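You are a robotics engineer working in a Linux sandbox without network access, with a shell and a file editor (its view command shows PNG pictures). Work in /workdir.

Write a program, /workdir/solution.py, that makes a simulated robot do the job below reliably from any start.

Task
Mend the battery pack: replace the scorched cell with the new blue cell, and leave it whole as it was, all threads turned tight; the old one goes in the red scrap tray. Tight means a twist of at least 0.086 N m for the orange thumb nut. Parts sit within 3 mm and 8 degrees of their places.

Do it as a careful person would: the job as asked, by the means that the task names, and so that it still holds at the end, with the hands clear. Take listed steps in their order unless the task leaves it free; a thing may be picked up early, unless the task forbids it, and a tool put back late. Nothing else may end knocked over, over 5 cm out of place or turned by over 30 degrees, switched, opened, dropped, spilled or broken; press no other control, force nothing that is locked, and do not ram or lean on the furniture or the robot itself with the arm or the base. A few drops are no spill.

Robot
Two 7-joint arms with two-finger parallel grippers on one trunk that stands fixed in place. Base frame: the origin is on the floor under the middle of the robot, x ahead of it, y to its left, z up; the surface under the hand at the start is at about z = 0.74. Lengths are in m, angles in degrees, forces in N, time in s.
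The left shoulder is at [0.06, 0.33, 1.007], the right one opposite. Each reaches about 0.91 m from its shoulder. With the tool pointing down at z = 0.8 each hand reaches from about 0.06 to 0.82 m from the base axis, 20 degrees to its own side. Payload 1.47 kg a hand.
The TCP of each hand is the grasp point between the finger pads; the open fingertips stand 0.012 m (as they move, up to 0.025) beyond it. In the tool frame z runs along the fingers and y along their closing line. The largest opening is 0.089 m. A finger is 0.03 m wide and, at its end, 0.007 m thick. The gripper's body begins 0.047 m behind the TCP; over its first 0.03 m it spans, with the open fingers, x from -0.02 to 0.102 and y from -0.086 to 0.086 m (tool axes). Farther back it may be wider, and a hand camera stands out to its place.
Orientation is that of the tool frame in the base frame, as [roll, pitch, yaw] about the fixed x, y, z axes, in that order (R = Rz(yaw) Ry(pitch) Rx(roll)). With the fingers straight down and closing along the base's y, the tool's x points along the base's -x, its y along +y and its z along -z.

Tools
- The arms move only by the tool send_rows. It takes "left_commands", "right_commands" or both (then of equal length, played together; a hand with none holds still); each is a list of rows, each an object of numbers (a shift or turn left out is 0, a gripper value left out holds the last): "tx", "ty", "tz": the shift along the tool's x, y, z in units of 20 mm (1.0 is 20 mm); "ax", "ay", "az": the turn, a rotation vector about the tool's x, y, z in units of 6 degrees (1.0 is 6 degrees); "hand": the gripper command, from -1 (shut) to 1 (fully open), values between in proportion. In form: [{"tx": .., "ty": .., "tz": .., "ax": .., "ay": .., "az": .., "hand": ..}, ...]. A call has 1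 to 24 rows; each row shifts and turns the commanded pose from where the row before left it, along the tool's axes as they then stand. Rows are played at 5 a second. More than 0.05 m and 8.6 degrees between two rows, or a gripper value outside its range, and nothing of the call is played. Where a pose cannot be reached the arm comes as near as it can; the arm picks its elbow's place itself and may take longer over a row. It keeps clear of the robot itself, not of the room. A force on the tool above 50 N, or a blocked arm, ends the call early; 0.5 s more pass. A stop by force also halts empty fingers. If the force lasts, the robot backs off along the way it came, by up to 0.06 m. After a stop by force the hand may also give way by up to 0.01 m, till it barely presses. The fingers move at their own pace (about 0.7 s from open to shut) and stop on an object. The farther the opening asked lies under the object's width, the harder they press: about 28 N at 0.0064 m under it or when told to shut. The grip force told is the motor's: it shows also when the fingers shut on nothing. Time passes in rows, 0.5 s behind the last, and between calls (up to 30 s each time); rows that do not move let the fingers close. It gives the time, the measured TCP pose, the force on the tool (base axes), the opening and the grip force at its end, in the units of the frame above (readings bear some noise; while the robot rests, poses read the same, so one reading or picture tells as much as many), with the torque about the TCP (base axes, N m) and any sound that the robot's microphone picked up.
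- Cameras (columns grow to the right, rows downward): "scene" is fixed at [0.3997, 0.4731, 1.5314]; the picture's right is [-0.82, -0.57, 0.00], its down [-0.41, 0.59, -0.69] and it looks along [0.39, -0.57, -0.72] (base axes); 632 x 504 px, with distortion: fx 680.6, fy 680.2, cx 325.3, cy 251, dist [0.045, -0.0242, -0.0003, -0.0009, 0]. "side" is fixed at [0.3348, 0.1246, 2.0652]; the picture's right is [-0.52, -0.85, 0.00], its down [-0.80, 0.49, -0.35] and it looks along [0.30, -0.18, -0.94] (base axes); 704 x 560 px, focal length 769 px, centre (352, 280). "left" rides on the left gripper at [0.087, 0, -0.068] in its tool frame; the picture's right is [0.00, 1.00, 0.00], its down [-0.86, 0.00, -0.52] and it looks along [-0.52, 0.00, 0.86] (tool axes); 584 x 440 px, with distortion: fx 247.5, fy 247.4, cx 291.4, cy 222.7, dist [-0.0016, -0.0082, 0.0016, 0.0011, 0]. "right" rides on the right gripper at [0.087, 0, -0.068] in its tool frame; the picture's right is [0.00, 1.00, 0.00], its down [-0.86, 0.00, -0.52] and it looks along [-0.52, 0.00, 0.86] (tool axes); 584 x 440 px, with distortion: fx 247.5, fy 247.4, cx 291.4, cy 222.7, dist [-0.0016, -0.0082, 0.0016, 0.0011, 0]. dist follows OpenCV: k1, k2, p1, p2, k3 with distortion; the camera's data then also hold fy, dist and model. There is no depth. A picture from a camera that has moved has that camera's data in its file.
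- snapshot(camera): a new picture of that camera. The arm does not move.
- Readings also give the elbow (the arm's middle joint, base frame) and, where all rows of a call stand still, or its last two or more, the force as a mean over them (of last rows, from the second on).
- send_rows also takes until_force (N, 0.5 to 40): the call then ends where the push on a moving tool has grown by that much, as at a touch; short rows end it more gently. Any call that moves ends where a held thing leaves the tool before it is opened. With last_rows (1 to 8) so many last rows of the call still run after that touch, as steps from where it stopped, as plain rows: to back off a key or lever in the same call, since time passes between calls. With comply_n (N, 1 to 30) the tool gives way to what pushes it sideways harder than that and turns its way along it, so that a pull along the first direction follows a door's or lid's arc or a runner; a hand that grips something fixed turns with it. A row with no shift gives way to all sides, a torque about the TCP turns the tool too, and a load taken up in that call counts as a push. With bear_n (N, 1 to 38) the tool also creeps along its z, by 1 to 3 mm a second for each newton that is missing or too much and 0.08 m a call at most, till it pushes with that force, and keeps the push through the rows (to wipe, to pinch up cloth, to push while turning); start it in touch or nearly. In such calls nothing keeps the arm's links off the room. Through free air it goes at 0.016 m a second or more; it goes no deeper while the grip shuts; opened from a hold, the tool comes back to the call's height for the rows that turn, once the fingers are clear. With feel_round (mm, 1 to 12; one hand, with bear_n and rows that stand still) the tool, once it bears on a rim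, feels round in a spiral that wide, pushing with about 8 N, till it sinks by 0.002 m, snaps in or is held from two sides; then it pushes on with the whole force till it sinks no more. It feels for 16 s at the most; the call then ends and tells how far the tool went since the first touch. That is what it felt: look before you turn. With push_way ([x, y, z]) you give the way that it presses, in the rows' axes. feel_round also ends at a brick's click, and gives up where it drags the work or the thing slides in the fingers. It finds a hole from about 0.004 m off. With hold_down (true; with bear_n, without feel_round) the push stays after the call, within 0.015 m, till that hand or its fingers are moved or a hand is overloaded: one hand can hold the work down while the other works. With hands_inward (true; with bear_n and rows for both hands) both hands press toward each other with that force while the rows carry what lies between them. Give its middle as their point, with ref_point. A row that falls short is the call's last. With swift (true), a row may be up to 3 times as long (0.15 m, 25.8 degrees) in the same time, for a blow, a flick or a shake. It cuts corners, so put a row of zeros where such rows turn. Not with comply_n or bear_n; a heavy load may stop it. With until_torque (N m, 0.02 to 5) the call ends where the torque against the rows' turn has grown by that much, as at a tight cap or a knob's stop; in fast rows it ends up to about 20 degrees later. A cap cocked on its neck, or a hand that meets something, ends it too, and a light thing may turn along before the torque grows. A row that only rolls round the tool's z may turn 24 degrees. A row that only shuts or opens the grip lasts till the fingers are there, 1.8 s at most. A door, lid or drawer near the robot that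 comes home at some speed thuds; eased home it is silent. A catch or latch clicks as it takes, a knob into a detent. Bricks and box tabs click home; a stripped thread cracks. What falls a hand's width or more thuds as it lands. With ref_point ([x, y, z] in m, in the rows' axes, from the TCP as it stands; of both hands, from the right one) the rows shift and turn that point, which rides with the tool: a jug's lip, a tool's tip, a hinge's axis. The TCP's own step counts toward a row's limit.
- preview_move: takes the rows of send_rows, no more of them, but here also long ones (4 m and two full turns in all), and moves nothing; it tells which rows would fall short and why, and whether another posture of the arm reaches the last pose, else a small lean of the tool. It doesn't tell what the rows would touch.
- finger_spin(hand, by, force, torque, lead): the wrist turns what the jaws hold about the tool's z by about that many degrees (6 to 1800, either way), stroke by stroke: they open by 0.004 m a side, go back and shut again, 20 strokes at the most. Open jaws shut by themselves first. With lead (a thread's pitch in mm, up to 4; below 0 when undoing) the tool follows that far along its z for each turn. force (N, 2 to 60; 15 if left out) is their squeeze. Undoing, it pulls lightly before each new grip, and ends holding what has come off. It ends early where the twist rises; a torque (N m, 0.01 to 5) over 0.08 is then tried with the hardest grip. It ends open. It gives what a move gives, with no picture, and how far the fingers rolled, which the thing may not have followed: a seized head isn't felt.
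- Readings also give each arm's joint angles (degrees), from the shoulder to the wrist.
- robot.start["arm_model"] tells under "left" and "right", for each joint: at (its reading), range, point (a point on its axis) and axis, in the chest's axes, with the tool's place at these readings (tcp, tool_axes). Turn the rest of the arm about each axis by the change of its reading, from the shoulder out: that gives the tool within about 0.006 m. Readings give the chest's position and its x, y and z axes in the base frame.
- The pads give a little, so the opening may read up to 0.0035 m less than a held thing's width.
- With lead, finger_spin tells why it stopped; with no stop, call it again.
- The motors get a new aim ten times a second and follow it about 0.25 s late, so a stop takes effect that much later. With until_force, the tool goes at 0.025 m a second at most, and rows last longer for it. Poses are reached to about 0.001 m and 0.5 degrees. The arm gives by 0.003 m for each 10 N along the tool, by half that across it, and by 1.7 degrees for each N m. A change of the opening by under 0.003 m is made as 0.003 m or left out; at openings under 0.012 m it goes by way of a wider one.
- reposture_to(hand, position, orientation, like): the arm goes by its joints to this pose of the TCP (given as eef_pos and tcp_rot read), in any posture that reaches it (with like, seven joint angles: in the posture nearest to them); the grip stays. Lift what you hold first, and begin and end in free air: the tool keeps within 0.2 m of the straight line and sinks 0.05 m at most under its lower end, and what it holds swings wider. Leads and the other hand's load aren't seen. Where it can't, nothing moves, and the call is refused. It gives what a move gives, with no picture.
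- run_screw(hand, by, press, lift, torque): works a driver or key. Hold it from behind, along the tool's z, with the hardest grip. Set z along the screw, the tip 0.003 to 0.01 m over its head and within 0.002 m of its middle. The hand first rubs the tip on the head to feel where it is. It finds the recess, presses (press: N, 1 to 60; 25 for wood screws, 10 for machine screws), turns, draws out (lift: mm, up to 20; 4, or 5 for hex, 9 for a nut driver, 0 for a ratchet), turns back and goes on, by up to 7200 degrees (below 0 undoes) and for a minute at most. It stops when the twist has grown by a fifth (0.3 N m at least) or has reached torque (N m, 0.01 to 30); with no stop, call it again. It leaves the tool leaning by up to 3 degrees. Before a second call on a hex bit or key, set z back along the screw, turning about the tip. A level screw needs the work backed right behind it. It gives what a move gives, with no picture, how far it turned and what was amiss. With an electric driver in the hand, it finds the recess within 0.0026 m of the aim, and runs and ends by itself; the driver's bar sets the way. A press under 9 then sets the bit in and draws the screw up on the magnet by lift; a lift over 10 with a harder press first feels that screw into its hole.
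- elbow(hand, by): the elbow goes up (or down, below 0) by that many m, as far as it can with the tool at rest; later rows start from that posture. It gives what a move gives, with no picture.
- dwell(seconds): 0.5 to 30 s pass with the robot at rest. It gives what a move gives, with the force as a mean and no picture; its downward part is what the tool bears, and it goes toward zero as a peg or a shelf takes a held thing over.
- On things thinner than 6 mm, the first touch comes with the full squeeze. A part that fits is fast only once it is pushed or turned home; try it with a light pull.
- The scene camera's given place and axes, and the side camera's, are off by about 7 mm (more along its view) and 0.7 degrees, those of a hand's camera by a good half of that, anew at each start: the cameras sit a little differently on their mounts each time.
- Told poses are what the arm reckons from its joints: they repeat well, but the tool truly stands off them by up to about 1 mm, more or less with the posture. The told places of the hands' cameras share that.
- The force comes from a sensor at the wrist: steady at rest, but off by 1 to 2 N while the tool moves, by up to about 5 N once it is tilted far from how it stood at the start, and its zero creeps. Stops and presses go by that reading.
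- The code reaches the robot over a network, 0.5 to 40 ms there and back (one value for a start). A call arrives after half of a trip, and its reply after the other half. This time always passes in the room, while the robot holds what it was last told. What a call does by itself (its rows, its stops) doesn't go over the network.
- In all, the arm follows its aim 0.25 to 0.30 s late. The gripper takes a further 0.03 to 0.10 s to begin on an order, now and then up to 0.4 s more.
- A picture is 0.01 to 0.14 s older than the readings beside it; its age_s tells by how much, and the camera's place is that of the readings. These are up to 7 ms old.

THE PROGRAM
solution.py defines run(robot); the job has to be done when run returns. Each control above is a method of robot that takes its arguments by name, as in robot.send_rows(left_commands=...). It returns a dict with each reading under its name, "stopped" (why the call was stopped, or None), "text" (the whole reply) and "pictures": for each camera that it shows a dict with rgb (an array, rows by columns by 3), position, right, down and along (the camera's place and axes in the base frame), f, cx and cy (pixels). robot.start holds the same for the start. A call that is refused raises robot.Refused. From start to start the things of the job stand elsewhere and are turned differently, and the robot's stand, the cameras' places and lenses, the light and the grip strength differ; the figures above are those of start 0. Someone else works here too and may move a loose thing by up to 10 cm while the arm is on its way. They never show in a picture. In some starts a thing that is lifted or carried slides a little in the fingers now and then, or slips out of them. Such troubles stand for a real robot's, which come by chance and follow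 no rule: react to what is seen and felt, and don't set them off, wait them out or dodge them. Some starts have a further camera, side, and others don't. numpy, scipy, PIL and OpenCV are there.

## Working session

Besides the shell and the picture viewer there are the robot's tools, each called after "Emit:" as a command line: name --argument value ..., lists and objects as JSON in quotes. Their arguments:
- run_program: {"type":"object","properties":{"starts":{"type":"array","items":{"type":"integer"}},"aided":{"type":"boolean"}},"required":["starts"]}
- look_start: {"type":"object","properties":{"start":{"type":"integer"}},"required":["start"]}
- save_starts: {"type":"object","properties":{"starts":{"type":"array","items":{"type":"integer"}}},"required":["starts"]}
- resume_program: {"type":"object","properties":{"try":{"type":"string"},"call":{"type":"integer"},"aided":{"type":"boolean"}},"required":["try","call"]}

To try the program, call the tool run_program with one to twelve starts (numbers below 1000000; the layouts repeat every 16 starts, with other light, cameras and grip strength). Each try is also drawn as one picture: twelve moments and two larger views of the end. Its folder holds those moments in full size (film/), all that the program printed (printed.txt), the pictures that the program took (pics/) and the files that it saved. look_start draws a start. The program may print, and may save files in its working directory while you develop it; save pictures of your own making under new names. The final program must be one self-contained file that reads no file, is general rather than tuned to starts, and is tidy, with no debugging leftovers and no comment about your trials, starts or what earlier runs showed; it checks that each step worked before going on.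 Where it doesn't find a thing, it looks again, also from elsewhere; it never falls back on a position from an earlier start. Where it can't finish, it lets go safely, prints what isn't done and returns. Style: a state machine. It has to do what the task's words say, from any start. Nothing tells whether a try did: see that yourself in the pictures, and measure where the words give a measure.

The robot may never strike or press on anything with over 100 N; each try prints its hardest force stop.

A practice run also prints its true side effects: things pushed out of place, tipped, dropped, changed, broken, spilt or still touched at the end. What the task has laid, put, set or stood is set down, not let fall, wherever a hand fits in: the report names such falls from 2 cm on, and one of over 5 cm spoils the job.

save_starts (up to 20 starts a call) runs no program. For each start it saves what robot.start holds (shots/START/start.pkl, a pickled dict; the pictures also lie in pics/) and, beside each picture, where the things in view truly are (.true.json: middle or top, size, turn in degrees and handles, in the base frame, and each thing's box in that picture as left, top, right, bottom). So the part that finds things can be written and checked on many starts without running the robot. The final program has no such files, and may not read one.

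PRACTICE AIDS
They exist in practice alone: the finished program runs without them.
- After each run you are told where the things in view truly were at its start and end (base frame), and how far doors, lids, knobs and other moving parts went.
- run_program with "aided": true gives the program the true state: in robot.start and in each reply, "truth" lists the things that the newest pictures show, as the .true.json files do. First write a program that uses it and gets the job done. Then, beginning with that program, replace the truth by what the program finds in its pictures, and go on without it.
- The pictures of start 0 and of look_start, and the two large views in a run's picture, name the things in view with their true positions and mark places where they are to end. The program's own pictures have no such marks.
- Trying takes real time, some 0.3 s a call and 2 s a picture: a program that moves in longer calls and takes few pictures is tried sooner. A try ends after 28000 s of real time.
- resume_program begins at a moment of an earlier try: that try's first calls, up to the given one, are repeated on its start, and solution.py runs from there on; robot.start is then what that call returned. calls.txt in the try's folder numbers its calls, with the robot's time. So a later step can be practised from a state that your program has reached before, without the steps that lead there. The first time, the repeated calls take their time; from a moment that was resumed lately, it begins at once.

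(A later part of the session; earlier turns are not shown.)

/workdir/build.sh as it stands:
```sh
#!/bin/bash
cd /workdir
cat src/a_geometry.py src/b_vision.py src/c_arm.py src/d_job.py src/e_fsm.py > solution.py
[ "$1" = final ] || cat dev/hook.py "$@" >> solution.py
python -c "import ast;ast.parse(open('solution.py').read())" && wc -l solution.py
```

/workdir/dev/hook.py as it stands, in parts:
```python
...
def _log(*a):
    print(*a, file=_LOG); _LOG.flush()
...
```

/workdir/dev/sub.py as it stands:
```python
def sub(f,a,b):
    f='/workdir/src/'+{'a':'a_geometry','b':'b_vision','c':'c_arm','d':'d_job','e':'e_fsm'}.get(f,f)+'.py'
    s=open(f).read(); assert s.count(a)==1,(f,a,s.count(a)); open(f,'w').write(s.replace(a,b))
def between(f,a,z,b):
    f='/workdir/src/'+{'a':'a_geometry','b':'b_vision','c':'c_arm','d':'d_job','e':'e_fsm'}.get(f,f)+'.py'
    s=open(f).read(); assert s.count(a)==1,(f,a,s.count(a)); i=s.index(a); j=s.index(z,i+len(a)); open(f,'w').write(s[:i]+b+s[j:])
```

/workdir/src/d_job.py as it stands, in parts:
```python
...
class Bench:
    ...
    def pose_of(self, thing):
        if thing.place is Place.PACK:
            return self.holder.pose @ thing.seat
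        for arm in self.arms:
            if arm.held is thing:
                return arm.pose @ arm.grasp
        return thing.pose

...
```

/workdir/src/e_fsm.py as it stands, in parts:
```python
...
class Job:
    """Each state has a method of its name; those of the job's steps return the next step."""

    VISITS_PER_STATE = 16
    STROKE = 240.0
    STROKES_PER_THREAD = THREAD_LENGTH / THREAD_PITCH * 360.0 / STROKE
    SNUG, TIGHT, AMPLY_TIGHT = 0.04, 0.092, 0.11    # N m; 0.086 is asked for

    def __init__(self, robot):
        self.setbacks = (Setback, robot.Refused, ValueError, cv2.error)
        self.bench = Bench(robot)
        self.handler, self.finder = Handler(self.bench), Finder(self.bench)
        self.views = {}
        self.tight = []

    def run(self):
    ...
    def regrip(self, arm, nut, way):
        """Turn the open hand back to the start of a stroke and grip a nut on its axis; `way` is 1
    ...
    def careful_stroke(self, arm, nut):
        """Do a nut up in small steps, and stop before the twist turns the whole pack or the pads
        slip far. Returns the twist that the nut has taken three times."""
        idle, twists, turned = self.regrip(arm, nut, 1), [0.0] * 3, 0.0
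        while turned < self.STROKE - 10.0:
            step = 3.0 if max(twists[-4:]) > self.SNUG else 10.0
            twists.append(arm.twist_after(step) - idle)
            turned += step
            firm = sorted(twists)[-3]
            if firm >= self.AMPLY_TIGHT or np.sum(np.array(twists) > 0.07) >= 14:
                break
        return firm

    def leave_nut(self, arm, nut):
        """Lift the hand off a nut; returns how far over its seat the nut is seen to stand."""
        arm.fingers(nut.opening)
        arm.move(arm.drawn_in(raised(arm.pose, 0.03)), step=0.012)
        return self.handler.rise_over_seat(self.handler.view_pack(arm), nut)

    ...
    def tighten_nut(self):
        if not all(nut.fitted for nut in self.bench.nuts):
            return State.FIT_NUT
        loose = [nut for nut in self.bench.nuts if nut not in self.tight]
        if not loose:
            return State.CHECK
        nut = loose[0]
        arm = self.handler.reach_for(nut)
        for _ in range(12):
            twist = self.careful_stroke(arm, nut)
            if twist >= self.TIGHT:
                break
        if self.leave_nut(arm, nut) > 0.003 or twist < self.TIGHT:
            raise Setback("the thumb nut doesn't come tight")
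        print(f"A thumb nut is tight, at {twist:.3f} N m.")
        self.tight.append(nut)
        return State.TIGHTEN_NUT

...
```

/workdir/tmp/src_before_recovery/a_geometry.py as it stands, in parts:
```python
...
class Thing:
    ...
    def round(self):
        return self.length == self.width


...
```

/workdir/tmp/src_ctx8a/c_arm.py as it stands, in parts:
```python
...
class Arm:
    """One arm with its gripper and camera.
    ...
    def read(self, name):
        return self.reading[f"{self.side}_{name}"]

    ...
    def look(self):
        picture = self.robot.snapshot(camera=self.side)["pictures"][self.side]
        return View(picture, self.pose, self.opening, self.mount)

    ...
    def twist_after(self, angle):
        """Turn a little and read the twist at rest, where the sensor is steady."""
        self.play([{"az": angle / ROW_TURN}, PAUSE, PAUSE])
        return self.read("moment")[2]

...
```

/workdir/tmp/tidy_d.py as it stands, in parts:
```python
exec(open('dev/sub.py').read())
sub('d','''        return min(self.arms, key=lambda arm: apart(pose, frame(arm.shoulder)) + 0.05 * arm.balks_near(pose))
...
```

```bash
cd /workdir && for n in 009 010 011 012 013 014; do for d in runs/${n}_*; do echo "=== $d"; awk '/^def run/{p=1} p' $d/solution.py | tail -22 | cut -c1-150 | grep -v '^\s*$' | tail -12; echo "-- printed"; tail -c 1500 $d/printed.txt | cut -c1-170; done; done 2>/dev/null | head -130
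```

```text
=== runs/009_start7
            a.sync()
            a.move([a.p[0],a.p[1],0.884], step=0.004)
            H=np.array(T('holder')[0][0]); n=H+[-0.0004,-0.067,0]
            a.move([n[0]+dx/1000,n[1]+dy/1000,0.880], R)
            p0=a.pose()[0]; t0=b.last['time']
            r=a.send([dict(tx=0.0)]*k.get('n',10), **{x:y for x,y in k.items() if x!='n'})
            p1=a.pose()[0]
            print(name,(dx,dy),'off',((p0-n)*1000)[:2].round(1),'->',((p1-n)*1000)[:2].round(1),'z',p1[2], a.get('tcp_rot'), a.get('contact_force'), '
    offs=[(0,0),(1,0),(0,-1.2),(2,0)]
    trial('bear', offs, bear_n=5, n=15)
    trial('comply', offs, bear_n=4, comply_n=1, n=15)
    trial('feel', offs, bear_n=5, feel_round=3, n=3)
-- printed
0172 dt 3.5 [([0.514, -0.142, 0.851], -118.0, 0), ([0.514, -0.075, 0.795], -90.0, 0)] []
feel (0, 0) off [-0.3  0. ] -> [-3.1 -7.5] z 0.8654 [179.8, -0.1, 169.5] [-0.1, 3.1, 3.3] w 0.0172 dt 13.8 [([0.509, -0.151, 0.851], -127.0, 0), ([0.507, -0.084, 0.795], 
feel (1, 0) off [ 1.7 -0.3] -> [ 0.  -3.9] z 0.8711 [179.9, -0.2, 170.2] [-0.5, 0.9, -5.4] w 0.0176 dt 5.1 [([0.507, -0.164, 0.855], -128.0, 2), ([0.507, -0.099, 0.798], 
feel (0, -1.2) off [ 0.5 -0.9] -> [ 1.6 -4. ] z 0.8699 [179.7, 0.3, 170.5] [-0.6, -0.2, -4.3] w 0.0176 dt 5.9 [([0.508, -0.175, 0.853], -127.0, 1), ([0.507, -0.109, 0.797
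feel (2, 0) off [ 2.3 -0.1] -> [ 1.1 -5.2] z 0.8695 [179.5, -0.6, 169.4] [0.0, 0.8, -4.1] w 0.0172 dt 6.8 [([0.508, -0.187, 0.851], -130.0, 0), ([0.508, -0.12, 0.796], -9
=== runs/010_start7
    def T(*n): return [(t['centre'],t['yaw'],t['tilt']) for k in n for t in things(b.last,k) if 'centre' in t and t['centre'][0]>0.45 and t['centre'][
    a.sync(); a.show(); print(T('nut','holder'))
    c = a.p.copy(); R0 = down(170)
    for i in range(14):
        r=a.send(a.roll_rows(240, 0.0008*240/360), until_torque=0.05); a.show('turn'); print(T('nut','holder'))
        if r['stopped']: break
        a.sync()
        a.send([dict(hand=hcmd(0.028))]+a.roll_rows(-240)); a.sync()
        a.send(a.plan([c[0],c[1],max(0.8632,c[2]-(i+1)*0.00053)],R0)+[dict(hand=hcmd(0.014))]); a.show('grip')
    for i in range(16):
        a.send(a.roll_rows(3)+[dict(tx=0.0)]*2); print(a.get('tcp_rot')[2], a.get('moment'), a.get('mean force'), T('nut','holder'), [l for l in b.las
    print(b.last['text'])
-- printed
] []
124.9 [-0.06, -0.04, 0.07] [-2.13, -2.42, 0.66] [([0.513, -0.133, 0.846], -143.0, 0), ([0.515, -0.066, 0.795], -91.0, 0)] []
122.1 [-0.05, -0.07, 0.05] [-2.47, -2.52, 0.73] [([0.513, -0.133, 0.846], -143.0, 0), ([0.515, -0.066, 0.795], -91.0, 0)] []
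119.2 [-0.01, -0.06, 0.05] [-2.49, -3.63, 1.1] [([0.513, -0.133, 0.846], -143.0, 0), ([0.515, -0.066, 0.796], -91.0, 0)] []
116.0 [-0.14, -0.07, 0.03] [-2.22, -3.16, 0.94] [([0.513, -0.133, 0.846], -143.0, 0), ([0.515, -0.066, 0.796], -91.0, 0)] []
113.1 [-0.13, 0.0, 0.08] [-1.9, -2.36, 0.93] [([0.513, -0.133, 0.846], -143.0, 0), ([0.515, -0.066, 0.795], -91.0, 0)] []
time: 637.0
left_eef_pos: [0.3498, 0.3003, 1.0499]
left_tcp_rot: [180.0, 0.0, -179.9]
left_contact_force: [0.6, 0.3, 0.5]
left_mean force: [0.46, 0.37, 0.56]
left_moment: [-0.06, 0.09, 0.0]
left_gripper_width: 0.0888
left_grip_force: 0.1
left_joint angles: [49.3, -44.8, -29.8, 134.8, -20.5, 86.2, -151.2]
left_elbow: [-0.034, 0.4788, 1.247]
right_eef_pos: [0.5141, -0.1347, 0.8618]
right_tcp_rot: [-179.6, -0.2, 113.1]
right_contact_force: [-2.1, -2.3, 1.3]
right_mean force: [-1.9, -2.36, 0.93]
right_moment: [-0.13, 0.0, 0.08]
right_gripper_width: 0.0172
right_grip_force: 10.7
right_joint angles: [134.5, -44.9, -99.9, 116.2, -49.7, 65.3, -55.8]
right_elbow: [0.2459, -0.446, 1.2077]
right joints allow a turn about the tool's z of: [250.0, -130.0]
chest position: [-0.0002, -0.0001, 1.0069]
chest axes: [[1.0, 0.0, 0.0001], [0.0, 1.0, 0.0001], [-0.0001, -0.0001, 1.0]]
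=== runs/011_start7
def run(robot):
    b = Bot(robot); a = b.R
    def T(*n): return [(t['centre'],t['yaw'],t['tilt']) for k in n for t in things(b.last,k) if 'centre' in t and t['centre'][0]>0.45 and t['centre'][
    a.sync(); a.grip(0.028); a.sync(); a.move([0.5135,-0.133,0.863], down(150)); a.still(); a.show()
    a.grip(0.0); a.show()
    for i in range(30):
        a.send(a.roll_rows(4)+[dict(tx=0.0)]*2); print(a.get('tcp_rot')[2], a.get('moment'), a.get('mean force'), a.get('grip_force'), T('nut','holder
    a.grip(0.028); a.still(); a.show()
    r=b.call('finger_spin', hand='right', by=90, force=60, torque=0.2); a.show(); print(T('nut','holder'))
-- printed
06] [-0.04, 0.62, 0.24] 27.6 [([0.513, -0.133, 0.846], -164.0, 0), ([0.515, -0.066, 0.795], -92.0, 0)]
53.8 [-0.12, -0.11, 0.1] [-0.45, 0.59, 0.1] 28.0 [([0.513, -0.133, 0.846], -164.0, 0), ([0.515, -0.066, 0.795], -92.0, 0)]
50.0 [-0.02, -0.08, 0.08] [-0.05, 0.54, 0.49] 28.2 [([0.513, -0.133, 0.846], -164.0, 0), ([0.515, -0.066, 0.795], -92.0, 0)]
46.1 [0.08, -0.02, 0.05] [0.3, 0.45, 0.09] 28.2 [([0.513, -0.133, 0.846], -165.0, 0), ([0.515, -0.066, 0.795], -92.0, 0)]
42.0 [0.0, -0.06, 0.09] [-0.61, 0.24, 0.37] 28.2 [([0.512, -0.133, 0.846], -166.0, 0), ([0.514, -0.066, 0.795], -92.0, 0)]
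37.9 [-0.22, -0.17, 0.03] [-0.37, 0.47, 0.05] 27.5 [([0.512, -0.133, 0.846], -166.0, 0), ([0.514, -0.066, 0.795], -92.0, 0)]
33.9 [-0.12, -0.16, 0.07] [-0.52, 0.53, 0.24] 28.0 [([0.512, -0.133, 0.846], -166.0, 0), ([0.514, -0.066, 0.795], -92.0, 0)]
30.0 [-0.11, -0.1, 0.05] [-0.14, 0.41, 0.27] 27.9 [([0.512, -0.133, 0.846], -166.0, 0), ([0.514, -0.066, 0.795], -92.0, 0)]
 t 678.7 r [0.5132, -0.1323, 0.8632] [-179.9, -0.2, 30.0] err [-0.26  0.42  0.  ] F [-0.77, 0.5, 0.18] M [-0.04, -0.11, -0.02] w 0.0284 0.1 q7 18.3 
 t 691.5 r [0.5133, -0.1324, 0.8631] [179.9, -0.2, 23.4] err [-0.16  0.32 -0.1 ] F [-0.54, 0.45, 0.37] M [-0.06, -0.07, -0.01] w 0.0264 0.1 q7 24.6 the twist at the wrist
   > fingers rolled: 1.0
   > strokes: 2
   > stopped: the twist at the wrist rose to the torque asked for
[([0.512, -0.133, 0.846], -166.0, 0), ([0.514, -0.066, 0.795], -92.0, 0)]
=== runs/012_start7
    n = c + 0.067*u
    a.move([n[0], n[1], 0.92], down(160), w=0.03); b.snap('right')
    for thr,rate in [(0.04,3),(0.06,3),(0.08,3),(0.10,3),(0.12,3),(0.15,3),(0.2,3),(0.3,3),(0.3,8)]:
        a.sync(); a.move([n[0], n[1], 0.863], down(160), step=0.01); a.still(); m0=a.get('moment')
        a.grip(0.0); m1=a.get('moment')
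        r=a.send([dict(az=rate/6)]*12, until_torque=thr)
        print(thr, rate, 'turned %.1f'%(160-a.get('tcp_rot')[2]), m0[2], m1[2], a.get('moment'), a.get('grip_force'), T(), ex())
        ms=[]
        for i in range(4):
            b.call('dwell',seconds=0.5); ms.append(a.get('moment')[2])
        print('      ',ms, T())
        a.grip(0.028)
-- printed
 -0.02] [([0.517, 0.008], -91.0), ([0.515, -0.126], -100.0), ([0.516, -0.059], -91.0)]
0.12 3 turned 3.8 -0.01 0.0 [-0.03, -0.02, -0.05] 27.7 [([0.517, 0.008], -91.0), ([0.515, -0.126], -103.0), ([0.516, -0.059], -91.0)] stopped in row 3 (right hand): the t
       [-0.02, -0.02, -0.01, -0.01] [([0.517, 0.008], -91.0), ([0.515, -0.126], -103.0), ([0.516, -0.059], -91.0)]
0.15 3 turned 7.1 0.0 -0.02 [-0.13, 0.09, -0.08] 27.8 [([0.517, 0.008], -91.0), ([0.515, -0.126], -110.0), ([0.516, -0.059], -91.0)] stopped in row 3 (right hand): the to
       [-0.02, -0.02, -0.02, -0.02] [([0.517, 0.008], -91.0), ([0.515, -0.126], -110.0), ([0.516, -0.059], -91.0)]
0.2 3 turned 6.2 -0.01 -0.01 [-0.09, 0.03, -0.08] 27.7 [([0.517, 0.008], -91.0), ([0.515, -0.126], -115.0), ([0.516, -0.059], -91.0)] stopped in row 3 (right hand): the t
       [-0.01, 0.0, 0.02, 0.01] [([0.517, 0.008], -91.0), ([0.515, -0.126], -114.0), ([0.516, -0.059], -91.0)]
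0.3 3 turned 36.0 0.0 0.0 [0.09, 0.06, 0.13] 28.4 [([0.517, 0.008], -91.0), ([0.514, -0.126], -123.0), ([0.516, -0.059], -91.0)] 
       [0.05, 0.04, 0.02, 0.04] [([0.517, 0.008], -91.0), ([0.514, -0.126], -123.0), ([0.516, -0.059], -91.0)]
0.3 8 turned 95.7 -0.01 -0.01 [-0.06, -0.03, 0.15] 27.4 [([0.517, 0.008], -91.0), ([0.514, -0.126], -127.0), ([0.516, -0.059], -91.0)] 
       [0.1, 0.07, 0.08, -0.01] [([0.517, 0.008], -91.0), ([0.514, -0.126], -127.0), ([0.516, -0.059], -91.0)]
=== runs/013_*
-- printed
=== runs/014_start0
    for a,s in ((b.L,1),(b.R,-1)):
        go(a,[0.56,0.12*s,1.04],180,'survey')
        for hd,z,back in ((0,0.97,0.03),(0,0.90,0.0),(60,0.91,0.02),(120,0.92,0.02),(180,0.90,0.0)):
            h=180+s*hd
            p=c+unit(h)*back; p[2]=z
            go(a,p,h,f'cal{hd}')
        go(a,a.p+Z*0.02,180+s*90,'mid')
        if s>0:
            go(a,[C[0],C[1],0.93],180,'cell'); go(a,[C[0],C[1],0.86],180,'cell2',w=0.05)
        else:
            go(a,[S[0],S[1],0.93],180,'scrap')
        a.move([a.p[0],a.p[1],0.96]); a.move([0.32,0.36*s,1.05],down(180),w=0.0889)
-- printed
89 0.1 q7 -66.4 
cell t 23.2 l [0.7091, 0.1642, 0.9291] [-179.8, -0.1, -179.9] err [-0.9  1.2 -0.9] F [0.2, -0.1, 0.3] M [0.0, 0.03, 0.01] w 0.0889 0.0 q7 -172.2 
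cell2 t 24.4 l [0.7093, 0.1624, 0.8596] [-179.8, -0.1, -179.8] err [-0.7 -0.6 -0.4] F [0.0, 0.3, -0.2] M [-0.03, 0.0, 0.0] w 0.0499 0.0 q7 -172.6 
```

```bash
cd /workdir && echo 012; sed -E 's/\(\[0.517, 0.008\], -91.0\), //; s/\[0\.5[0-9]*, -0\.[0-9]*\], //g' runs/012_start7/printed.txt | cut -c1-150 | grep -v '^  '; echo 011; sed -E 's/\(\[0\.5[0-9, .-]*\], //g' runs/011_start7/printed.txt | awk '/^-?[0-9]/{print $1,$4,$9,$11}' | tr '\n' ';' | tr -d '[],' ; echo; echo 010;  sed -E 's/\(\[0\.5[0-9, .-]*\], //g' runs/010_start7/printed.txt | awk '/^-?[0-9]/{print $1,$4,$8,$10}' | tr '\n' ';'| tr -d '[],'; echo; grep -a -B1 -A1 "stopped" runs/010_start7/printed.txt | cut -c1-260 | head; echo 003; cut -c1-200 runs/003_start1/printed.txt | grep -a -i "rolled\|stopped\|stroke\|twist" | head
```

```text
012
0.04 3 turned 2.9 0.0 0.02 [-0.13, 0.03, -0.03] 27.8 [(-94.0), (-91.0)] stopped in row 3 (right hand): the torque grew by the amount
0.06 3 turned 0.5 0.0 -0.04 [-0.09, -0.04, -0.04] 27.7 [(-94.0), (-91.0)] stopped in row 2 (right hand): the torque grew by the amount
0.08 3 turned 2.5 -0.01 0.01 [-0.01, -0.03, -0.06] 28.0 [(-97.0), (-91.0)] stopped in row 3 (right hand): the torque grew by the amount
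0.1 3 turned 2.7 -0.01 -0.02 [-0.07, 0.03, -0.06] 27.7 [(-100.0), (-91.0)] stopped in row 3 (right hand): the torque grew by the amount
0.12 3 turned 3.8 -0.01 0.0 [-0.03, -0.02, -0.05] 27.7 [(-103.0), (-91.0)] stopped in row 3 (right hand): the torque grew by the amount
0.15 3 turned 7.1 0.0 -0.02 [-0.13, 0.09, -0.08] 27.8 [(-110.0), (-91.0)] stopped in row 3 (right hand): the torque grew by the amount
0.2 3 turned 6.2 -0.01 -0.01 [-0.09, 0.03, -0.08] 27.7 [(-115.0), (-91.0)] stopped in row 3 (right hand): the torque grew by the amount
0.3 3 turned 36.0 0.0 0.0 [0.09, 0.06, 0.13] 28.4 [(-123.0), (-91.0)] 
0.3 8 turned 95.7 -0.01 -0.01 [-0.06, -0.03, 0.15] 27.4 [(-127.0), (-91.0)] 
011
146.0 0.07 -147.0 -91.0;141.8 0.07 -151.0 -91.0;138.2 0.0 -152.0 -91.0;134.0 0.05 -152.0 -91.0;130.0 0.05 -152.0 -91.0;125.9 0.07 -154.0 -91.0;121.9 0.1 -156.0 -91.0;118.0 0.11 -158.0 -91.0;114.1 0.13 -158.0 -91.0;110.2 0.08 -159.0 -91.0;106.0 0.09 -159.0 -91.0;101.9 0.09 -159.0 -91.0;98.1 0.08 -160.0 -91.0;94.2 0.17 -160.0 -91.0;90.0 0.12 -161.0 -91.0;85.9 0.07 -161.0 -91.0;82.0 0.07 -161.0 -91.0;78.0 0.07 -162.0 -91.0;73.9 0.09 -162.0 -91.0;69.8 0.07 -163.0 -91.0;66.0 0.05 -163.0 -92.0;61.9 0.11 -164.0 -92.0;57.9 0.06 -164.0 -92.0;53.8 0.1 -164.0 -92.0;50.0 0.08 -164.0 -92.0;46.1 0.05 -165.0 -92.0;42.0 0.09 -166.0 -92.0;37.9 0.03 -166.0 -92.0;33.9 0.07 -166.0 -92.0;30.0 0.05 -166.0 -92.0;
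010
158.1 0.01 -125.0 -91.0;155.1 0.02 -128.0 -91.0;152.0 0.0 -131.0 -91.0;148.8 0.05 -134.0 -91.0;146.2 0.02 -136.0 -91.0;143.1 0.02 -138.0 -91.0;140.0 0.04 -139.0 -91.0;137.1 0.03 -141.0 -91.0;134.1 0.05 -142.0 -91.0;130.9 0.05 -142.0 -91.0;128.1 0.03 -142.0 -91.0;124.9 0.07 -143.0 -91.0;122.1 0.05 -143.0 -91.0;119.2 0.05 -143.0 -91.0;116.0 0.03 -143.0 -91.0;113.1 0.08 -143.0 -91.0;
grip t 617.6 r [0.5148, -0.1338, 0.8619] [-180.0, -0.3, 170.1] err [ 0.4 -0.9 -1.3] F [-0.9, -2.2, 0.2] M [-0.05, -0.06, -0.03] w 0.0172 10.9 q7 -108.2 
turn t 618.5 r [0.5144, -0.1335, 0.8619] [-180.0, -0.5, 160.8] err [0. 0. 0.] F [-1.9, 0.5, 0.4] M [-0.13, -0.05, -0.04] w 0.0172 11.1 q7 -99.6 stopped in row 2 (right hand): the torque grew by the amount asked; the commanded pose is now the measured one
   > stopped in row 2 (right hand): the torque grew by the amount asked; the commanded pose is now the measured one
[([0.513, -0.133, 0.846], -123.0, 0), ([0.515, -0.066, 0.795], -91.0, 0)]
003
   > fingers rolled: -360.0
   > strokes: 3
   > fingers rolled: -930.0
   > strokes: 6
```

```bash
cd /workdir && cat > tmp/o_probe2.py <<'EOF'

SAVE = False
def _yaws(job, arm, nut):
    arm.look()
    p = job.bench.pose_of(nut)[:3, 3]
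    ns = [t for t in _TRUTH if 'thumb nut' in t['name'] and np.linalg.norm(np.array(t['centre'][:2]) - p[:2]) < 0.02]
    hs = [t for t in _TRUTH if t['name'] == 'cell holder']
    return (ns[0]['yaw'] if ns else np.nan), (hs[0]['yaw'] if hs else np.nan)
_cs = Job.careful_stroke
def careful_stroke(self, arm, nut):
    out, st = [], {}
    def ta(angle):
        m = Arm.twist_after(arm, angle)
        n, h = _yaws(self, arm, nut)
        if not st: st.update(m=m, n=n, h=h, last=n - h, tot=0, hand=0)
        st['tot'] -= (n - h - st['last'] + 180) % 360 - 180; st['last'] = n - h; st['hand'] += angle
        out.append('%d:%d/%d' % (st['hand'], st['tot'], round(100 * (m - st['m']))) + ('h%d' % (st['h'] - h) if abs(h - st['h']) > 1 else ''))
        return m
    arm.twist_after = ta
    r = _cs(self, arm, nut)
    if r >= self.TIGHT:
        out.append('| STOP %.2f |' % r)
        for a in [3] * 8 + [8] * 6: ta(a)
        _log('PROBE', ' '.join(out))
    else: _log('PROBE ...', ' '.join(out[-6:]))
    del arm.twist_after
    return r
Job.careful_stroke = careful_stroke
EOF
./build.sh tmp/o_probe2.py
```

```text
2189 solution.py
```

Emit:
run_program --starts '[121,67]' --aided true

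```text
start 121: the program ran to its end; ended at 942 s after 780 calls; force stops 0; side effects: none; picture: runs/046_start121/film.png
truly, at the start (base frame, m): cell holder middle [0.581, -0.068, 0.795], turned -100.0 degrees; blue cell middle [0.622, 0.064, 0.776], turned -71.0 degrees; pack cover middle [0.581, -0.068, 0.796], turned -100.0 degrees; orange thumb nut middle [0.592, -0.002, 0.846], turned -100.0 degrees; orange thumb nut middle [0.569, -0.134, 0.846], turned -100.0 degrees; red scrap tray top [0.694, -0.251, 0.744], turned -85.0 degrees; pack parts tray middle [0.654, 0.16, 0.748], turned -90.0 degrees
truly, at the end (base frame, m): cell holder middle [0.583, -0.068, 0.795], turned -105.0 degrees; blue cell middle [0.577, -0.091, 0.788], turned -30.0 degrees; pack cover middle [0.584, -0.068, 0.796], turned -105.0 degrees; orange thumb nut middle [0.6, -0.004, 0.846], turned 112.0 degrees; orange thumb nut middle [0.566, -0.133, 0.846], turned 96.0 degrees; scorched cell middle [0.695, -0.25, 0.776], turned -30.0 degrees; red scrap tray top [0.694, -0.251, 0.744], turned -85.0 degrees; yellow patch lead middle [0.37, 0.608, 0.742]; yellow plug middle [0.477, 0.584, 0.746], turned -90.0 degrees
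A thumb nut is tight, at 0.120 N m.
A thumb nut is tight, at 0.110 N m.
The pack is mended and the scorched cell is in the scrap tray.
calls [780, 203]

start 67: the program ran to its end; ended at 966 s after 781 calls; force stops 0; side effects: none; picture: runs/046_start67/film.png
truly, at the start (base frame, m): cell holder middle [0.617, -0.107, 0.795], turned -85.0 degrees; blue cell middle [0.567, 0.094, 0.776], turned -36.0 degrees; pack cover middle [0.617, -0.107, 0.796], turned -85.0 degrees; orange thumb nut middle [0.611, -0.04, 0.846], turned -85.0 degrees; orange thumb nut middle [0.623, -0.173, 0.846], turned -85.0 degrees; red scrap tray top [0.629, -0.283, 0.744], turned -101.0 degrees; red scrap tray middle [0.629, -0.283, 0.752], turned -101.0 degrees; orange workshop t-shirt middle [0.609, -0.588, 0.776], its own corners (two of the hem, then the upper outer ends) [[0.614, -0.508, 0.742], [0.632, -0.584, 0.741], [0.511, -0.605, 0.741], [0.682, -0.528, 0.743]], the middle of its top edge [0.557, -0.679, 0.742], 17% lying open; pack parts tray middle [0.602, 0.152, 0.748], turned -94.0 degrees
truly, at the end (base frame, m): cell holder middle [0.618, -0.11, 0.795], turned -93.0 degrees; blue cell middle [0.617, -0.132, 0.788], turned -8.0 degrees; pack cover middle [0.618, -0.109, 0.796], turned -92.0 degrees; orange thumb nut middle [0.621, -0.043, 0.846], turned 138.0 degrees; orange thumb nut middle [0.615, -0.176, 0.846], turned 150.0 degrees; scorched cell middle [0.628, -0.282, 0.776], turned -30.0 degrees; red scrap tray top [0.629, -0.283, 0.744], turned -101.0 degrees; red scrap tray middle [0.629, -0.283, 0.752], turned -101.0 degrees
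A thumb nut is tight, at 0.130 N m.
A thumb nut is tight, at 0.120 N m.
The pack is mended and the scorched cell is in the scrap tray.
calls [781, 203]
```

```bash
cd /workdir && grep -h PROBE runs/046_*/log.txt; grep -ci "crack" runs/046_*/log.txt
```

```text
PROBE ... 180:180/-2 190:190/1 200:200/-2 210:209/0 220:219/-2 230:230/0
PROBE 0:0/0 10:9/1 20:19/2 30:29/0 40:37/4 50:40/5 53:41/6 56:42/7 59:44/5 62:46/4 65:48/5 68:48/6 71:49/10 74:49/12 77:50/8 80:50/8 83:50/7 86:51/14 89:51/10 92:52/14 | STOP 0.12 | 95:52/12 98:52/10 101:53/12 104:53/5 107:53/8 110:54/9 113:53/9h2 116:54/5h2 124:54/7h2 132:55/10h2 140:55/11h2 148:56/-3h2 156:56/10h3 164:55/11h4
PROBE ... 180:180/0 190:190/-2 200:200/-1 210:209/-2 220:219/1 230:230/1
PROBE 0:0/0 10:10/-3 20:20/-1 30:30/2 40:39/9 43:40/7 46:41/4 49:42/4 52:44/7 55:45/4 58:47/11 61:49/6 64:49/7 67:49/6 70:50/9 73:50/12 76:51/11 | STOP 0.11 | 79:51/9 82:51/11 85:52/8 88:52/14 91:53/11 94:53/7 97:53/9 100:54/10 108:54/10 116:54/5 124:55/7 132:55/10 140:55/9 148:56/3
PROBE ... 180:180/-2 190:191/-2 200:201/-1 210:210/-1 220:220/-2 230:230/0
PROBE 0:0/0 10:11/1 20:21/3 30:31/6 33:33/3 36:35/2 39:36/6 42:37/9 45:39/8 48:41/8 51:42/19 54:44/7 57:46/13 60:47/6 63:48/8 66:48/6 69:49/7 72:49/9 75:49/9 78:50/6 81:50/7 84:51/14 | STOP 0.13 | 87:51/13 90:51/8 93:51/7 96:51/9 99:52/6 102:52/13 105:52/7 108:53/7 116:54/7 124:54/0 132:54/8h2 140:54/14h3 148:54/12h3 156:54/13h4
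PROBE ... 180:180/1 190:190/0 200:200/0 210:210/-1 220:220/0 230:230/-2
PROBE 0:0/0 10:10/3 20:20/3 30:30/4 40:37/9 43:39/9 46:41/10 49:43/13 52:45/10 55:45/8 58:46/9 61:46/9 64:46/12 67:46/10 70:47/12 | STOP 0.12 | 73:47/13 76:48/14 79:47/9 82:48/9 85:48/11 88:48/11 91:49/15 94:49/8 102:49/15 110:50/9 118:50/4 126:50/10h2 134:51/3h2 142:51/10h3
runs/046_start121/log.txt:0
runs/046_start67/log.txt:0
```

```bash
cd /workdir && python - <<'EOF'
exec(open('dev/sub.py').read())
between('e','''        """Do a nut up in small steps, and stop before''','''    def leave_nut(''',
'''        """Do a nut up in small steps, until the pads have long crept round it under load but
        before the whole pack turns far. Returns the twist that the nut has then taken three
        times, or 0 if the stroke runs out first."""
        idle, twists, turned = self.regrip(arm, nut, 1), [0.0], 0.0
        while sum(twist > self.FIRM for twist in twists) < self.FIRM_STEPS:
            if turned >= self.STROKE - 10.0:
                return 0.0
            step = 3.0 if max(twists[-4:]) > self.SNUG else 10.0
            twists.append(arm.twist_after(step) - idle)
            turned += step
        return sorted(twists)[-3]

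''')
sub('e','''    SNUG, TIGHT, AMPLY_TIGHT = 0.04, 0.092, 0.11    # N m; 0.086 is asked for
''','''    SNUG, FIRM, TIGHT = 0.045, 0.065, 0.095     # N m; 0.086 is asked for
    FIRM_STEPS = 14
''')
sub('e','{twist:.3f}','{twist:.2f}')
EOF
./build.sh; cat tmp/o1.py; cat dev/drop.py
```

```text
2162 solution.py
DROP = {'cover': 1, 'contact board': 1, 'scorched cell': 1}; PITCHES = (0, 0, 20); WHEN = ('scrap_cell', 'fit_board', 'fit_cover'); Job.VISITS_PER_STATE = 8

# ===== deliberate drops, to practise the recovery =====
_DROPPED = Counter(); _move0 = Arm.move; _DR = None
DROP = {'thumb nut': 1, 'cover': 1, 'contact board': 1, 'new cell': 1, 'scorched cell': 1}
PITCHES = (0, 0, 30, 60); WHEN = None
def _move(self, goal, step=0.035):
    global _DR
    if _DR is None: _DR = np.random.default_rng(int(abs(self.robot.start['left_eef_pos'][0]) * 1e4) + int(_time.time()) % 1000)
    t = self.held; st = _stack()
    if t is not None and st.endswith('travel') and 'right_part' not in st and _DROPPED[t] < DROP.get(t.name, 0) and apart(self.pose, goal) > 0.03 and (WHEN is None or any(w in st for w in WHEN)):
        _DROPPED[t] += 1; f = _DR.uniform(0.0, 1.0); p = _DR.choice(PITCHES)
        mid = frame(self.pose[:3, 3] * (1 - f) + goal[:3, 3] * f, self.pose[:3, :3]) @ turn('y', p)
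        mid = at_height(mid, max(mid[2, 3], self.carry_height(mid)))
        if not self.reaches(mid): mid = self.drawn_in(mid)
        _log('>>>> DROP', t.name, 'f %.2f pitch %d' % (f, p))
        rows = self.rows_to(mid, step); self.play(rows[:-1] or [{'tx': 0.0}]); rows[-1]['hand'] = 2 * (self.span + 0.01) / MAX_OPENING - 1
        self.play(rows[-1:] + [{'tx': 0.0}]); self.fingers(0.0)
    return _move0(self, goal, step)
Arm.move = _move
LIFT_DROP = {}; _LD = Counter(); _feel0 = Arm.feel
def _feel(self, goal, force, step=0.004):
    global _DR
    if _DR is None: _DR = np.random.default_rng(int(abs(self.robot.start['left_eef_pos'][0]) * 1e4) + int(_time.time()) % 1000)
    t = self.held; st = _stack()
    if t is not None and st.endswith('take/lift') and goal[2, 3] - self.pose[2, 3] > 0.025 and _LD[t] < LIFT_DROP.get(t.name, 0):
        _LD[t] += 1; H = goal[2, 3] - self.pose[2, 3]; f = _DR.uniform(0.9, 1.0) if t.name == "contact board" else _DR.uniform(0.45, 1.0)
        _feel0(self, raised(self.pose, f * H), force, step)
        free = f * H > 0.032 if t.name == 'contact board' else True
        mid = self.pose @ frame((_DR.uniform(-0.003, 0.003), _DR.uniform(-0.002, 0.002), 0)) @ turn('y', _DR.uniform(-4, 4)) if free else self.pose
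        _log('>>>> DROP at lift', t.name, 'h %.0f' % (f * H * 1e3))
        self.play(self.rows_to(mid, step) + [{'tx': 0.0}]); self.fingers(self.span + 0.008); self.fingers(0.0)
    return _feel0(self, goal, force, step)
Arm.feel = _feel
```

```bash
cd /workdir && n=0; for r in runs/0[234]*; do [ -f $r/solution.py ] || continue; grep -q "deliberate drops" $r/solution.py && continue; f=$r/log.txt; [ -f $f ] || f=$r/printed.txt; n=$((n+1)); grep -ahoE "the [a-z ]+ (slipped out|isn't standing)" $f; done | sort | uniq -c; ls -d runs/0[234]* | wc -l; grep -L "deliberate drops" runs/0[234]*/solution.py | wc -l
```

```text
      4 the contact board slipped out
     12 the cover slipped out
      1 the new cell slipped out
      5 the thumb nut isn't standing
122
99
```

```bash
cd /workdir && echo "DROP = {'cover': 1, 'contact board': 1, 'new cell': 1}; PITCHES = (0, 0, 20); WHEN = None" > tmp/o1.py && ./build.sh dev/drop.py tmp/o1.py
```

```text
2196 solution.py
```

Emit:
run_program --starts '[128,129,130,131,132,133,134,135]' --aided true

```text
start 128: the program ran to its end; ended at 1299 s after 729 calls; force stops 0; side effects: none; picture: runs/047_start128/film.png
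truly, at the start (base frame, m): cell holder middle [0.644, -0.048, 0.795], turned -123.0 degrees; blue cell middle [0.71, 0.163, 0.776], turned 50.0 degrees; pack cover middle [0.644, -0.048, 0.796], turned -123.0 degrees; orange thumb nut middle [0.681, 0.008, 0.846], turned -123.0 degrees; orange thumb nut middle [0.607, -0.104, 0.846], turned -123.0 degrees; red scrap tray top [0.804, -0.228, 0.744], turned -97.0 degrees; pack parts tray middle [0.746, 0.219, 0.748], turned -85.0 degrees
truly, at the end (base frame, m): cell holder middle [0.644, -0.047, 0.795], turned -124.0 degrees; blue cell middle [0.669, -0.009, 0.788], turned -124.0 degrees; blue cell middle [0.657, -0.028, 0.788], turned -124.0 degrees; blue cell middle [0.644, -0.048, 0.788], turned -124.0 degrees; blue cell middle [0.886, -0.087, 0.749], turned -41.0 degrees; blue cell middle [0.619, -0.086, 0.788], turned -124.0 degrees; contact board middle [0.483, -0.037, 0.745], turned -61.0 degrees; pack cover middle [0.497, -0.24, 0.78], turned -25.0 degrees; orange thumb nut middle [0.498, 0.05, 0.75], turned -118.0 degrees; orange thumb nut middle [0.48, -0.141, 0.75], turned 48.0 degrees; scorched cell middle [0.787, -0.225, 0.776], turned 180.0 degrees; red scrap tray top [0.804, -0.228, 0.744], turned -97.0 degrees
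Not done: fitting the new cell; refitting the contact board; refitting the cover; putting the thumb nuts back on; tightening the thumb nuts; checking the mended pack.
calls [729, 216]

start 129: the program ran to its end; ended at 1635 s after 1030 calls; force stops 0; side effects: none; picture: runs/047_start129/film.png
truly, at the start (base frame, m): cell holder middle [0.535, -0.096, 0.795], turned -56.0 degrees; blue cell middle [0.641, 0.099, 0.776], turned -23.0 degrees; pack cover middle [0.535, -0.096, 0.796], turned -56.0 degrees; orange thumb nut middle [0.497, -0.041, 0.846], turned -56.0 degrees; orange thumb nut middle [0.572, -0.151, 0.846], turned -56.0 degrees; red scrap tray top [0.662, -0.282, 0.744], turned -122.0 degrees; pack parts tray middle [0.657, 0.184, 0.748], turned -91.0 degrees; red scrap tray middle [0.662, -0.282, 0.752], turned -122.0 degrees
truly, at the end (base frame, m): cell holder middle [0.535, -0.098, 0.795], turned -61.0 degrees; blue cell middle [0.512, -0.059, 0.788], turned -60.0 degrees; blue cell middle [0.523, -0.078, 0.788], turned -60.0 degrees; blue cell middle [0.535, -0.098, 0.788], turned -61.0 degrees; blue cell middle [0.546, -0.118, 0.788], turned 174.0 degrees; blue cell middle [0.557, -0.138, 0.788], turned -61.0 degrees; contact board middle [0.535, -0.099, 0.826], turned -61.0 degrees; pack cover middle [0.536, -0.099, 0.796], turned -61.0 degrees; orange thumb nut middle [0.502, -0.04, 0.846], turned -168.0 degrees; orange thumb nut middle [0.567, -0.157, 0.846], turned -180.0 degrees; scorched cell middle [0.662, -0.282, 0.776], turned -19.0 degrees; red scrap tray top [0.662, -0.282, 0.744], turned -122.0 degrees; yellow patch lead middle [0.37, 0.608, 0.742]; yellow plug middle [0.476, 0.584, 0.746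], turned -90.0 degrees
A thumb nut is tight, at 0.10 N m.
A thumb nut is tight, at 0.11 N m.
The pack is mended and the scorched cell is in the scrap tray.
calls [1030, 188]

start 130: the program ran to its end; ended at 1367 s after 860 calls; force stops 0; side effects: none; picture: runs/047_start130/film.png
truly, at the start (base frame, m): cell holder middle [0.604, 0.016, 0.795], turned -107.0 degrees; blue cell middle [0.721, 0.227, 0.776], turned -110.0 degrees; pack cover middle [0.604, 0.016, 0.796], turned -107.0 degrees; orange thumb nut middle [0.623, 0.08, 0.846], turned -107.0 degrees; orange thumb nut middle [0.584, -0.048, 0.846], turned -107.0 degrees; red scrap tray top [0.719, -0.171, 0.744], turned -54.0 degrees; red scrap tray middle [0.719, -0.171, 0.752], turned -54.0 degrees
truly, at the end (base frame, m): cell holder middle [0.604, 0.017, 0.795], turned -109.0 degrees; blue cell middle [0.596, -0.005, 0.788], turned 40.0 degrees; pack cover middle [0.604, 0.017, 0.796], turned -109.0 degrees; orange thumb nut middle [0.627, 0.08, 0.846], turned -172.0 degrees; orange thumb nut middle [0.582, -0.046, 0.846], turned 122.0 degrees; scorched cell middle [0.719, -0.172, 0.776], turned 179.0 degrees; red scrap tray top [0.719, -0.171, 0.744], turned -54.0 degrees
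A thumb nut is tight, at 0.13 N m.
A thumb nut is tight, at 0.10 N m.
The pack is mended and the scorched cell is in the scrap tray.
calls [860, 151]

start 131: the program ran to its end; ended at 6262 s after 4978 calls; force stops 0; side effects: none; picture: runs/047_start131/film.png
truly, at the start (base frame, m): cell holder middle [0.617, -0.107, 0.795], turned -85.0 degrees; blue cell middle [0.567, 0.094, 0.776], turned -36.0 degrees; pack cover middle [0.617, -0.107, 0.796], turned -85.0 degrees; orange thumb nut middle [0.611, -0.04, 0.846], turned -85.0 degrees; orange thumb nut middle [0.623, -0.174, 0.846], turned -85.0 degrees; red scrap tray top [0.628, -0.283, 0.744], turned -101.0 degrees; red scrap tray middle [0.628, -0.283, 0.752], turned -101.0 degrees; orange workshop t-shirt middle [0.609, -0.589, 0.776], its own corners (two of the hem, then the upper outer ends) [[0.613, -0.508, 0.742], [0.632, -0.584, 0.741], [0.511, -0.605, 0.741], [0.682, -0.528, 0.743]], the middle of its top edge [0.557, -0.679, 0.742], 17% lying open; battery pack leaflet middle [0.852, -0.069, 0.873], turned -88.0 degrees; pack parts tray middle [0.602, 0.152, 0.748], turned -94.0 degrees
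truly, at the end (base frame, m): cell holder middle [0.622, -0.115, 0.795], turned -93.0 degrees; blue cell middle [0.621, -0.138, 0.788], turned -79.0 degrees; pack cover middle [0.623, -0.115, 0.796], turned -93.0 degrees; orange thumb nut middle [0.626, -0.048, 0.846], turned 170.0 degrees; orange thumb nut middle [0.619, -0.182, 0.846], turned 143.0 degrees; scorched cell middle [0.63, -0.282, 0.776], turned -30.0 degrees; red scrap tray top [0.631, -0.284, 0.744], turned -102.0 degrees; red scrap tray middle [0.631, -0.284, 0.752], turned -102.0 degrees
A thumb nut is tight, at 0.12 N m.
A thumb nut is tight, at 0.11 N m.
The pack is mended and the scorched cell is in the scrap tray.
calls [4978, 251]

start 132: the program ran to its end; ended at 1634 s after 1022 calls; force stops 0; side effects: none; picture: runs/047_start132/film.png
truly, at the start (base frame, m): cell holder middle [0.631, 0.134, 0.795], turned -102.0 degrees; blue cell middle [0.484, 0.253, 0.772], turned -30.0 degrees; pack cover middle [0.631, 0.134, 0.796], turned -102.0 degrees; orange thumb nut middle [0.646, 0.199, 0.846], turned -102.0 degrees; orange thumb nut middle [0.617, 0.069, 0.846], turned -102.0 degrees; red scrap tray top [0.615, -0.041, 0.744], turned -86.0 degrees; red scrap tray middle [0.615, -0.041, 0.752], turned -86.0 degrees; pack parts tray middle [0.598, 0.362, 0.748], turned -102.0 degrees; orange workshop t-shirt middle [0.609, -0.389, 0.776], its own corners (two of the hem, then the upper outer ends) [[0.613, -0.308, 0.742], [0.632, -0.384, 0.741], [0.511, -0.405, 0.741], [0.682, -0.328, 0.743]], the middle of its top edge [0.557, -0.479, 0.742], 17% lying open
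truly, at the end (base frame, m): cell holder middle [0.628, 0.134, 0.795], turned -105.0 degrees; blue cell middle [0.622, 0.112, 0.788], turned 106.0 degrees; pack cover middle [0.629, 0.134, 0.796], turned -105.0 degrees; orange thumb nut middle [0.645, 0.199, 0.846], turned 57.0 degrees; orange thumb nut middle [0.611, 0.069, 0.846], turned -172.0 degrees; scorched cell middle [0.615, -0.042, 0.776], turned -150.0 degrees; red scrap tray top [0.615, -0.041, 0.744], turned -86.0 degrees; orange workshop t-shirt middle [0.609, -0.389, 0.776], its own corners (two of the hem, then the upper outer ends) [[0.613, -0.308, 0.742], [0.632, -0.384, 0.741], [0.511, -0.405, 0.741], [0.682, -0.328, 0.743]], the middle of its top edge [0.557, -0.479, 0.742], 17% lying open; pack parts tray middle [0.598, 0.362, 0.748], turned -102.0 degrees
A thumb nut is tight, at 0.11 N m.
A thumb nut is tight, at 0.12 N m.
The pack is mended and the scorched cell is in the scrap tray.
calls [1022, 181]

start 133: the program ran to its end; ended at 2172 s after 1266 calls; force stops 0; side effects: none; picture: runs/047_start133/film.png
truly, at the start (base frame, m): cell holder middle [0.655, 0.03, 0.795], turned -76.0 degrees; blue cell middle [0.659, 0.298, 0.776], turned 66.0 degrees; pack cover middle [0.655, 0.03, 0.796], turned -76.0 degrees; orange thumb nut middle [0.638, 0.095, 0.846], turned -76.0 degrees; orange thumb nut middle [0.671, -0.035, 0.846], turned -76.0 degrees; red scrap tray top [0.699, -0.167, 0.744], turned -95.0 degrees
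truly, at the end (base frame, m): cell holder middle [0.657, 0.029, 0.795], turned -77.0 degrees; blue cell middle [0.662, 0.007, 0.788], turned -94.0 degrees; pack cover middle [0.658, 0.029, 0.796], turned 103.0 degrees; orange thumb nut middle [0.642, 0.095, 0.846], turned 70.0 degrees; orange thumb nut middle [0.672, -0.036, 0.846], turned 163.0 degrees; scorched cell middle [0.707, -0.154, 0.776], turned -30.0 degrees; red scrap tray top [0.708, -0.155, 0.744], turned -96.0 degrees
A thumb nut is tight, at 0.15 N m.
A thumb nut is tight, at 0.11 N m.
The pack is mended and the scorched cell is in the scrap tray.
calls [1266, 251]

start 134: the program ran to its end; ended at 1663 s after 904 calls; force stops 0; side effects: none; picture: runs/047_start134/film.png
truly, at the start (base frame, m): cell holder middle [0.571, -0.032, 0.795], turned -128.0 degrees; blue cell middle [0.675, 0.17, 0.776], turned 161.0 degrees; pack cover middle [0.571, -0.032, 0.796], turned -128.0 degrees; orange thumb nut middle [0.612, 0.021, 0.846], turned -128.0 degrees; orange thumb nut middle [0.529, -0.084, 0.846], turned -128.0 degrees; red scrap tray top [0.677, -0.228, 0.744], turned -111.0 degrees
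truly, at the end (base frame, m): cell holder middle [0.571, -0.032, 0.795], turned -129.0 degrees; blue cell middle [0.6, 0.004, 0.788], turned -129.0 degrees; blue cell middle [0.585, -0.014, 0.788], turned -129.0 degrees; blue cell middle [0.571, -0.032, 0.788], turned -129.0 degrees; blue cell middle [0.556, -0.049, 0.788], turned -57.0 degrees; blue cell middle [0.542, -0.068, 0.788], turned -129.0 degrees; contact board middle [0.527, 0.002, 0.745], turned -128.0 degrees; pack cover middle [0.449, -0.239, 0.78], turned 30.0 degrees; orange thumb nut middle [0.418, 0.066, 0.75], turned -122.0 degrees; orange thumb nut middle [0.415, -0.159, 0.75], turned 106.0 degrees; scorched cell middle [0.677, -0.226, 0.776], turned -30.0 degrees; red scrap tray top [0.677, -0.228, 0.744], turned -111.0 degrees
Not done: refitting the contact board; refitting the cover; putting the thumb nuts back on; tightening the thumb nuts; checking the mended pack.
calls [904, 259]

start 135: the program ran to its end; ended at 1572 s after 912 calls; force stops 0; side effects: bp nut0 on the floor; picture: runs/047_start135/film.png
truly, at the start (base frame, m): cell holder middle [0.516, -0.059, 0.795], turned -91.0 degrees; blue cell middle [0.568, 0.15, 0.776], turned 28.0 degrees; pack cover middle [0.516, -0.059, 0.796], turned -91.0 degrees; orange thumb nut middle [0.517, 0.008, 0.846], turned -91.0 degrees; orange thumb nut middle [0.515, -0.126, 0.846], turned -91.0 degrees; red scrap tray top [0.62, -0.245, 0.744], turned -113.0 degrees; red scrap tray middle [0.62, -0.245, 0.752], turned -113.0 degrees
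truly, at the end (base frame, m): cell holder middle [0.515, -0.059, 0.795], turned -90.0 degrees; blue cell middle [0.516, -0.013, 0.788], turned -90.0 degrees; blue cell middle [0.516, -0.036, 0.788], turned -90.0 degrees; blue cell middle [0.515, -0.059, 0.788], turned -90.0 degrees; blue cell middle [0.515, -0.082, 0.788], turned -56.0 degrees; blue cell middle [0.515, -0.105, 0.788], turned -90.0 degrees; contact board middle [0.462, -0.051, 0.745], turned -91.0 degrees; pack cover middle [0.369, 0.191, 0.78], turned -90.0 degrees; orange thumb nut middle [0.985, -0.305, 0.009], turned -88.0 degrees; orange thumb nut middle [0.367, -0.16, 0.75], turned 152.0 degrees; scorched cell middle [0.62, -0.244, 0.776], turned -30.0 degrees; red scrap tray top [0.62, -0.245, 0.744], turned -113.0 degrees; pack parts tray middle [0.609, 0.222, 0.748], turned -90.0 degrees; red scrap tray middle [0.62, -0.245, 0.752], turned -113.0 degrees; orange workshop t-shirt middle [0.609, -0.538, 0.776], its own corners (two of the hem, then the upper outer ends) [[0.614, -0.458, 0.742], [0.632, -0.534, 0.741], [0.511, -0.555, 0.741], [0.682, -0.478, 0.743]], the middle of its top edge [0.557, -0.629, 0.742], 17% lying open
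Not done: refitting the contact board; refitting the cover; putting the thumb nuts back on; tightening the thumb nuts; checking the mended pack.
calls [912, 267]
```

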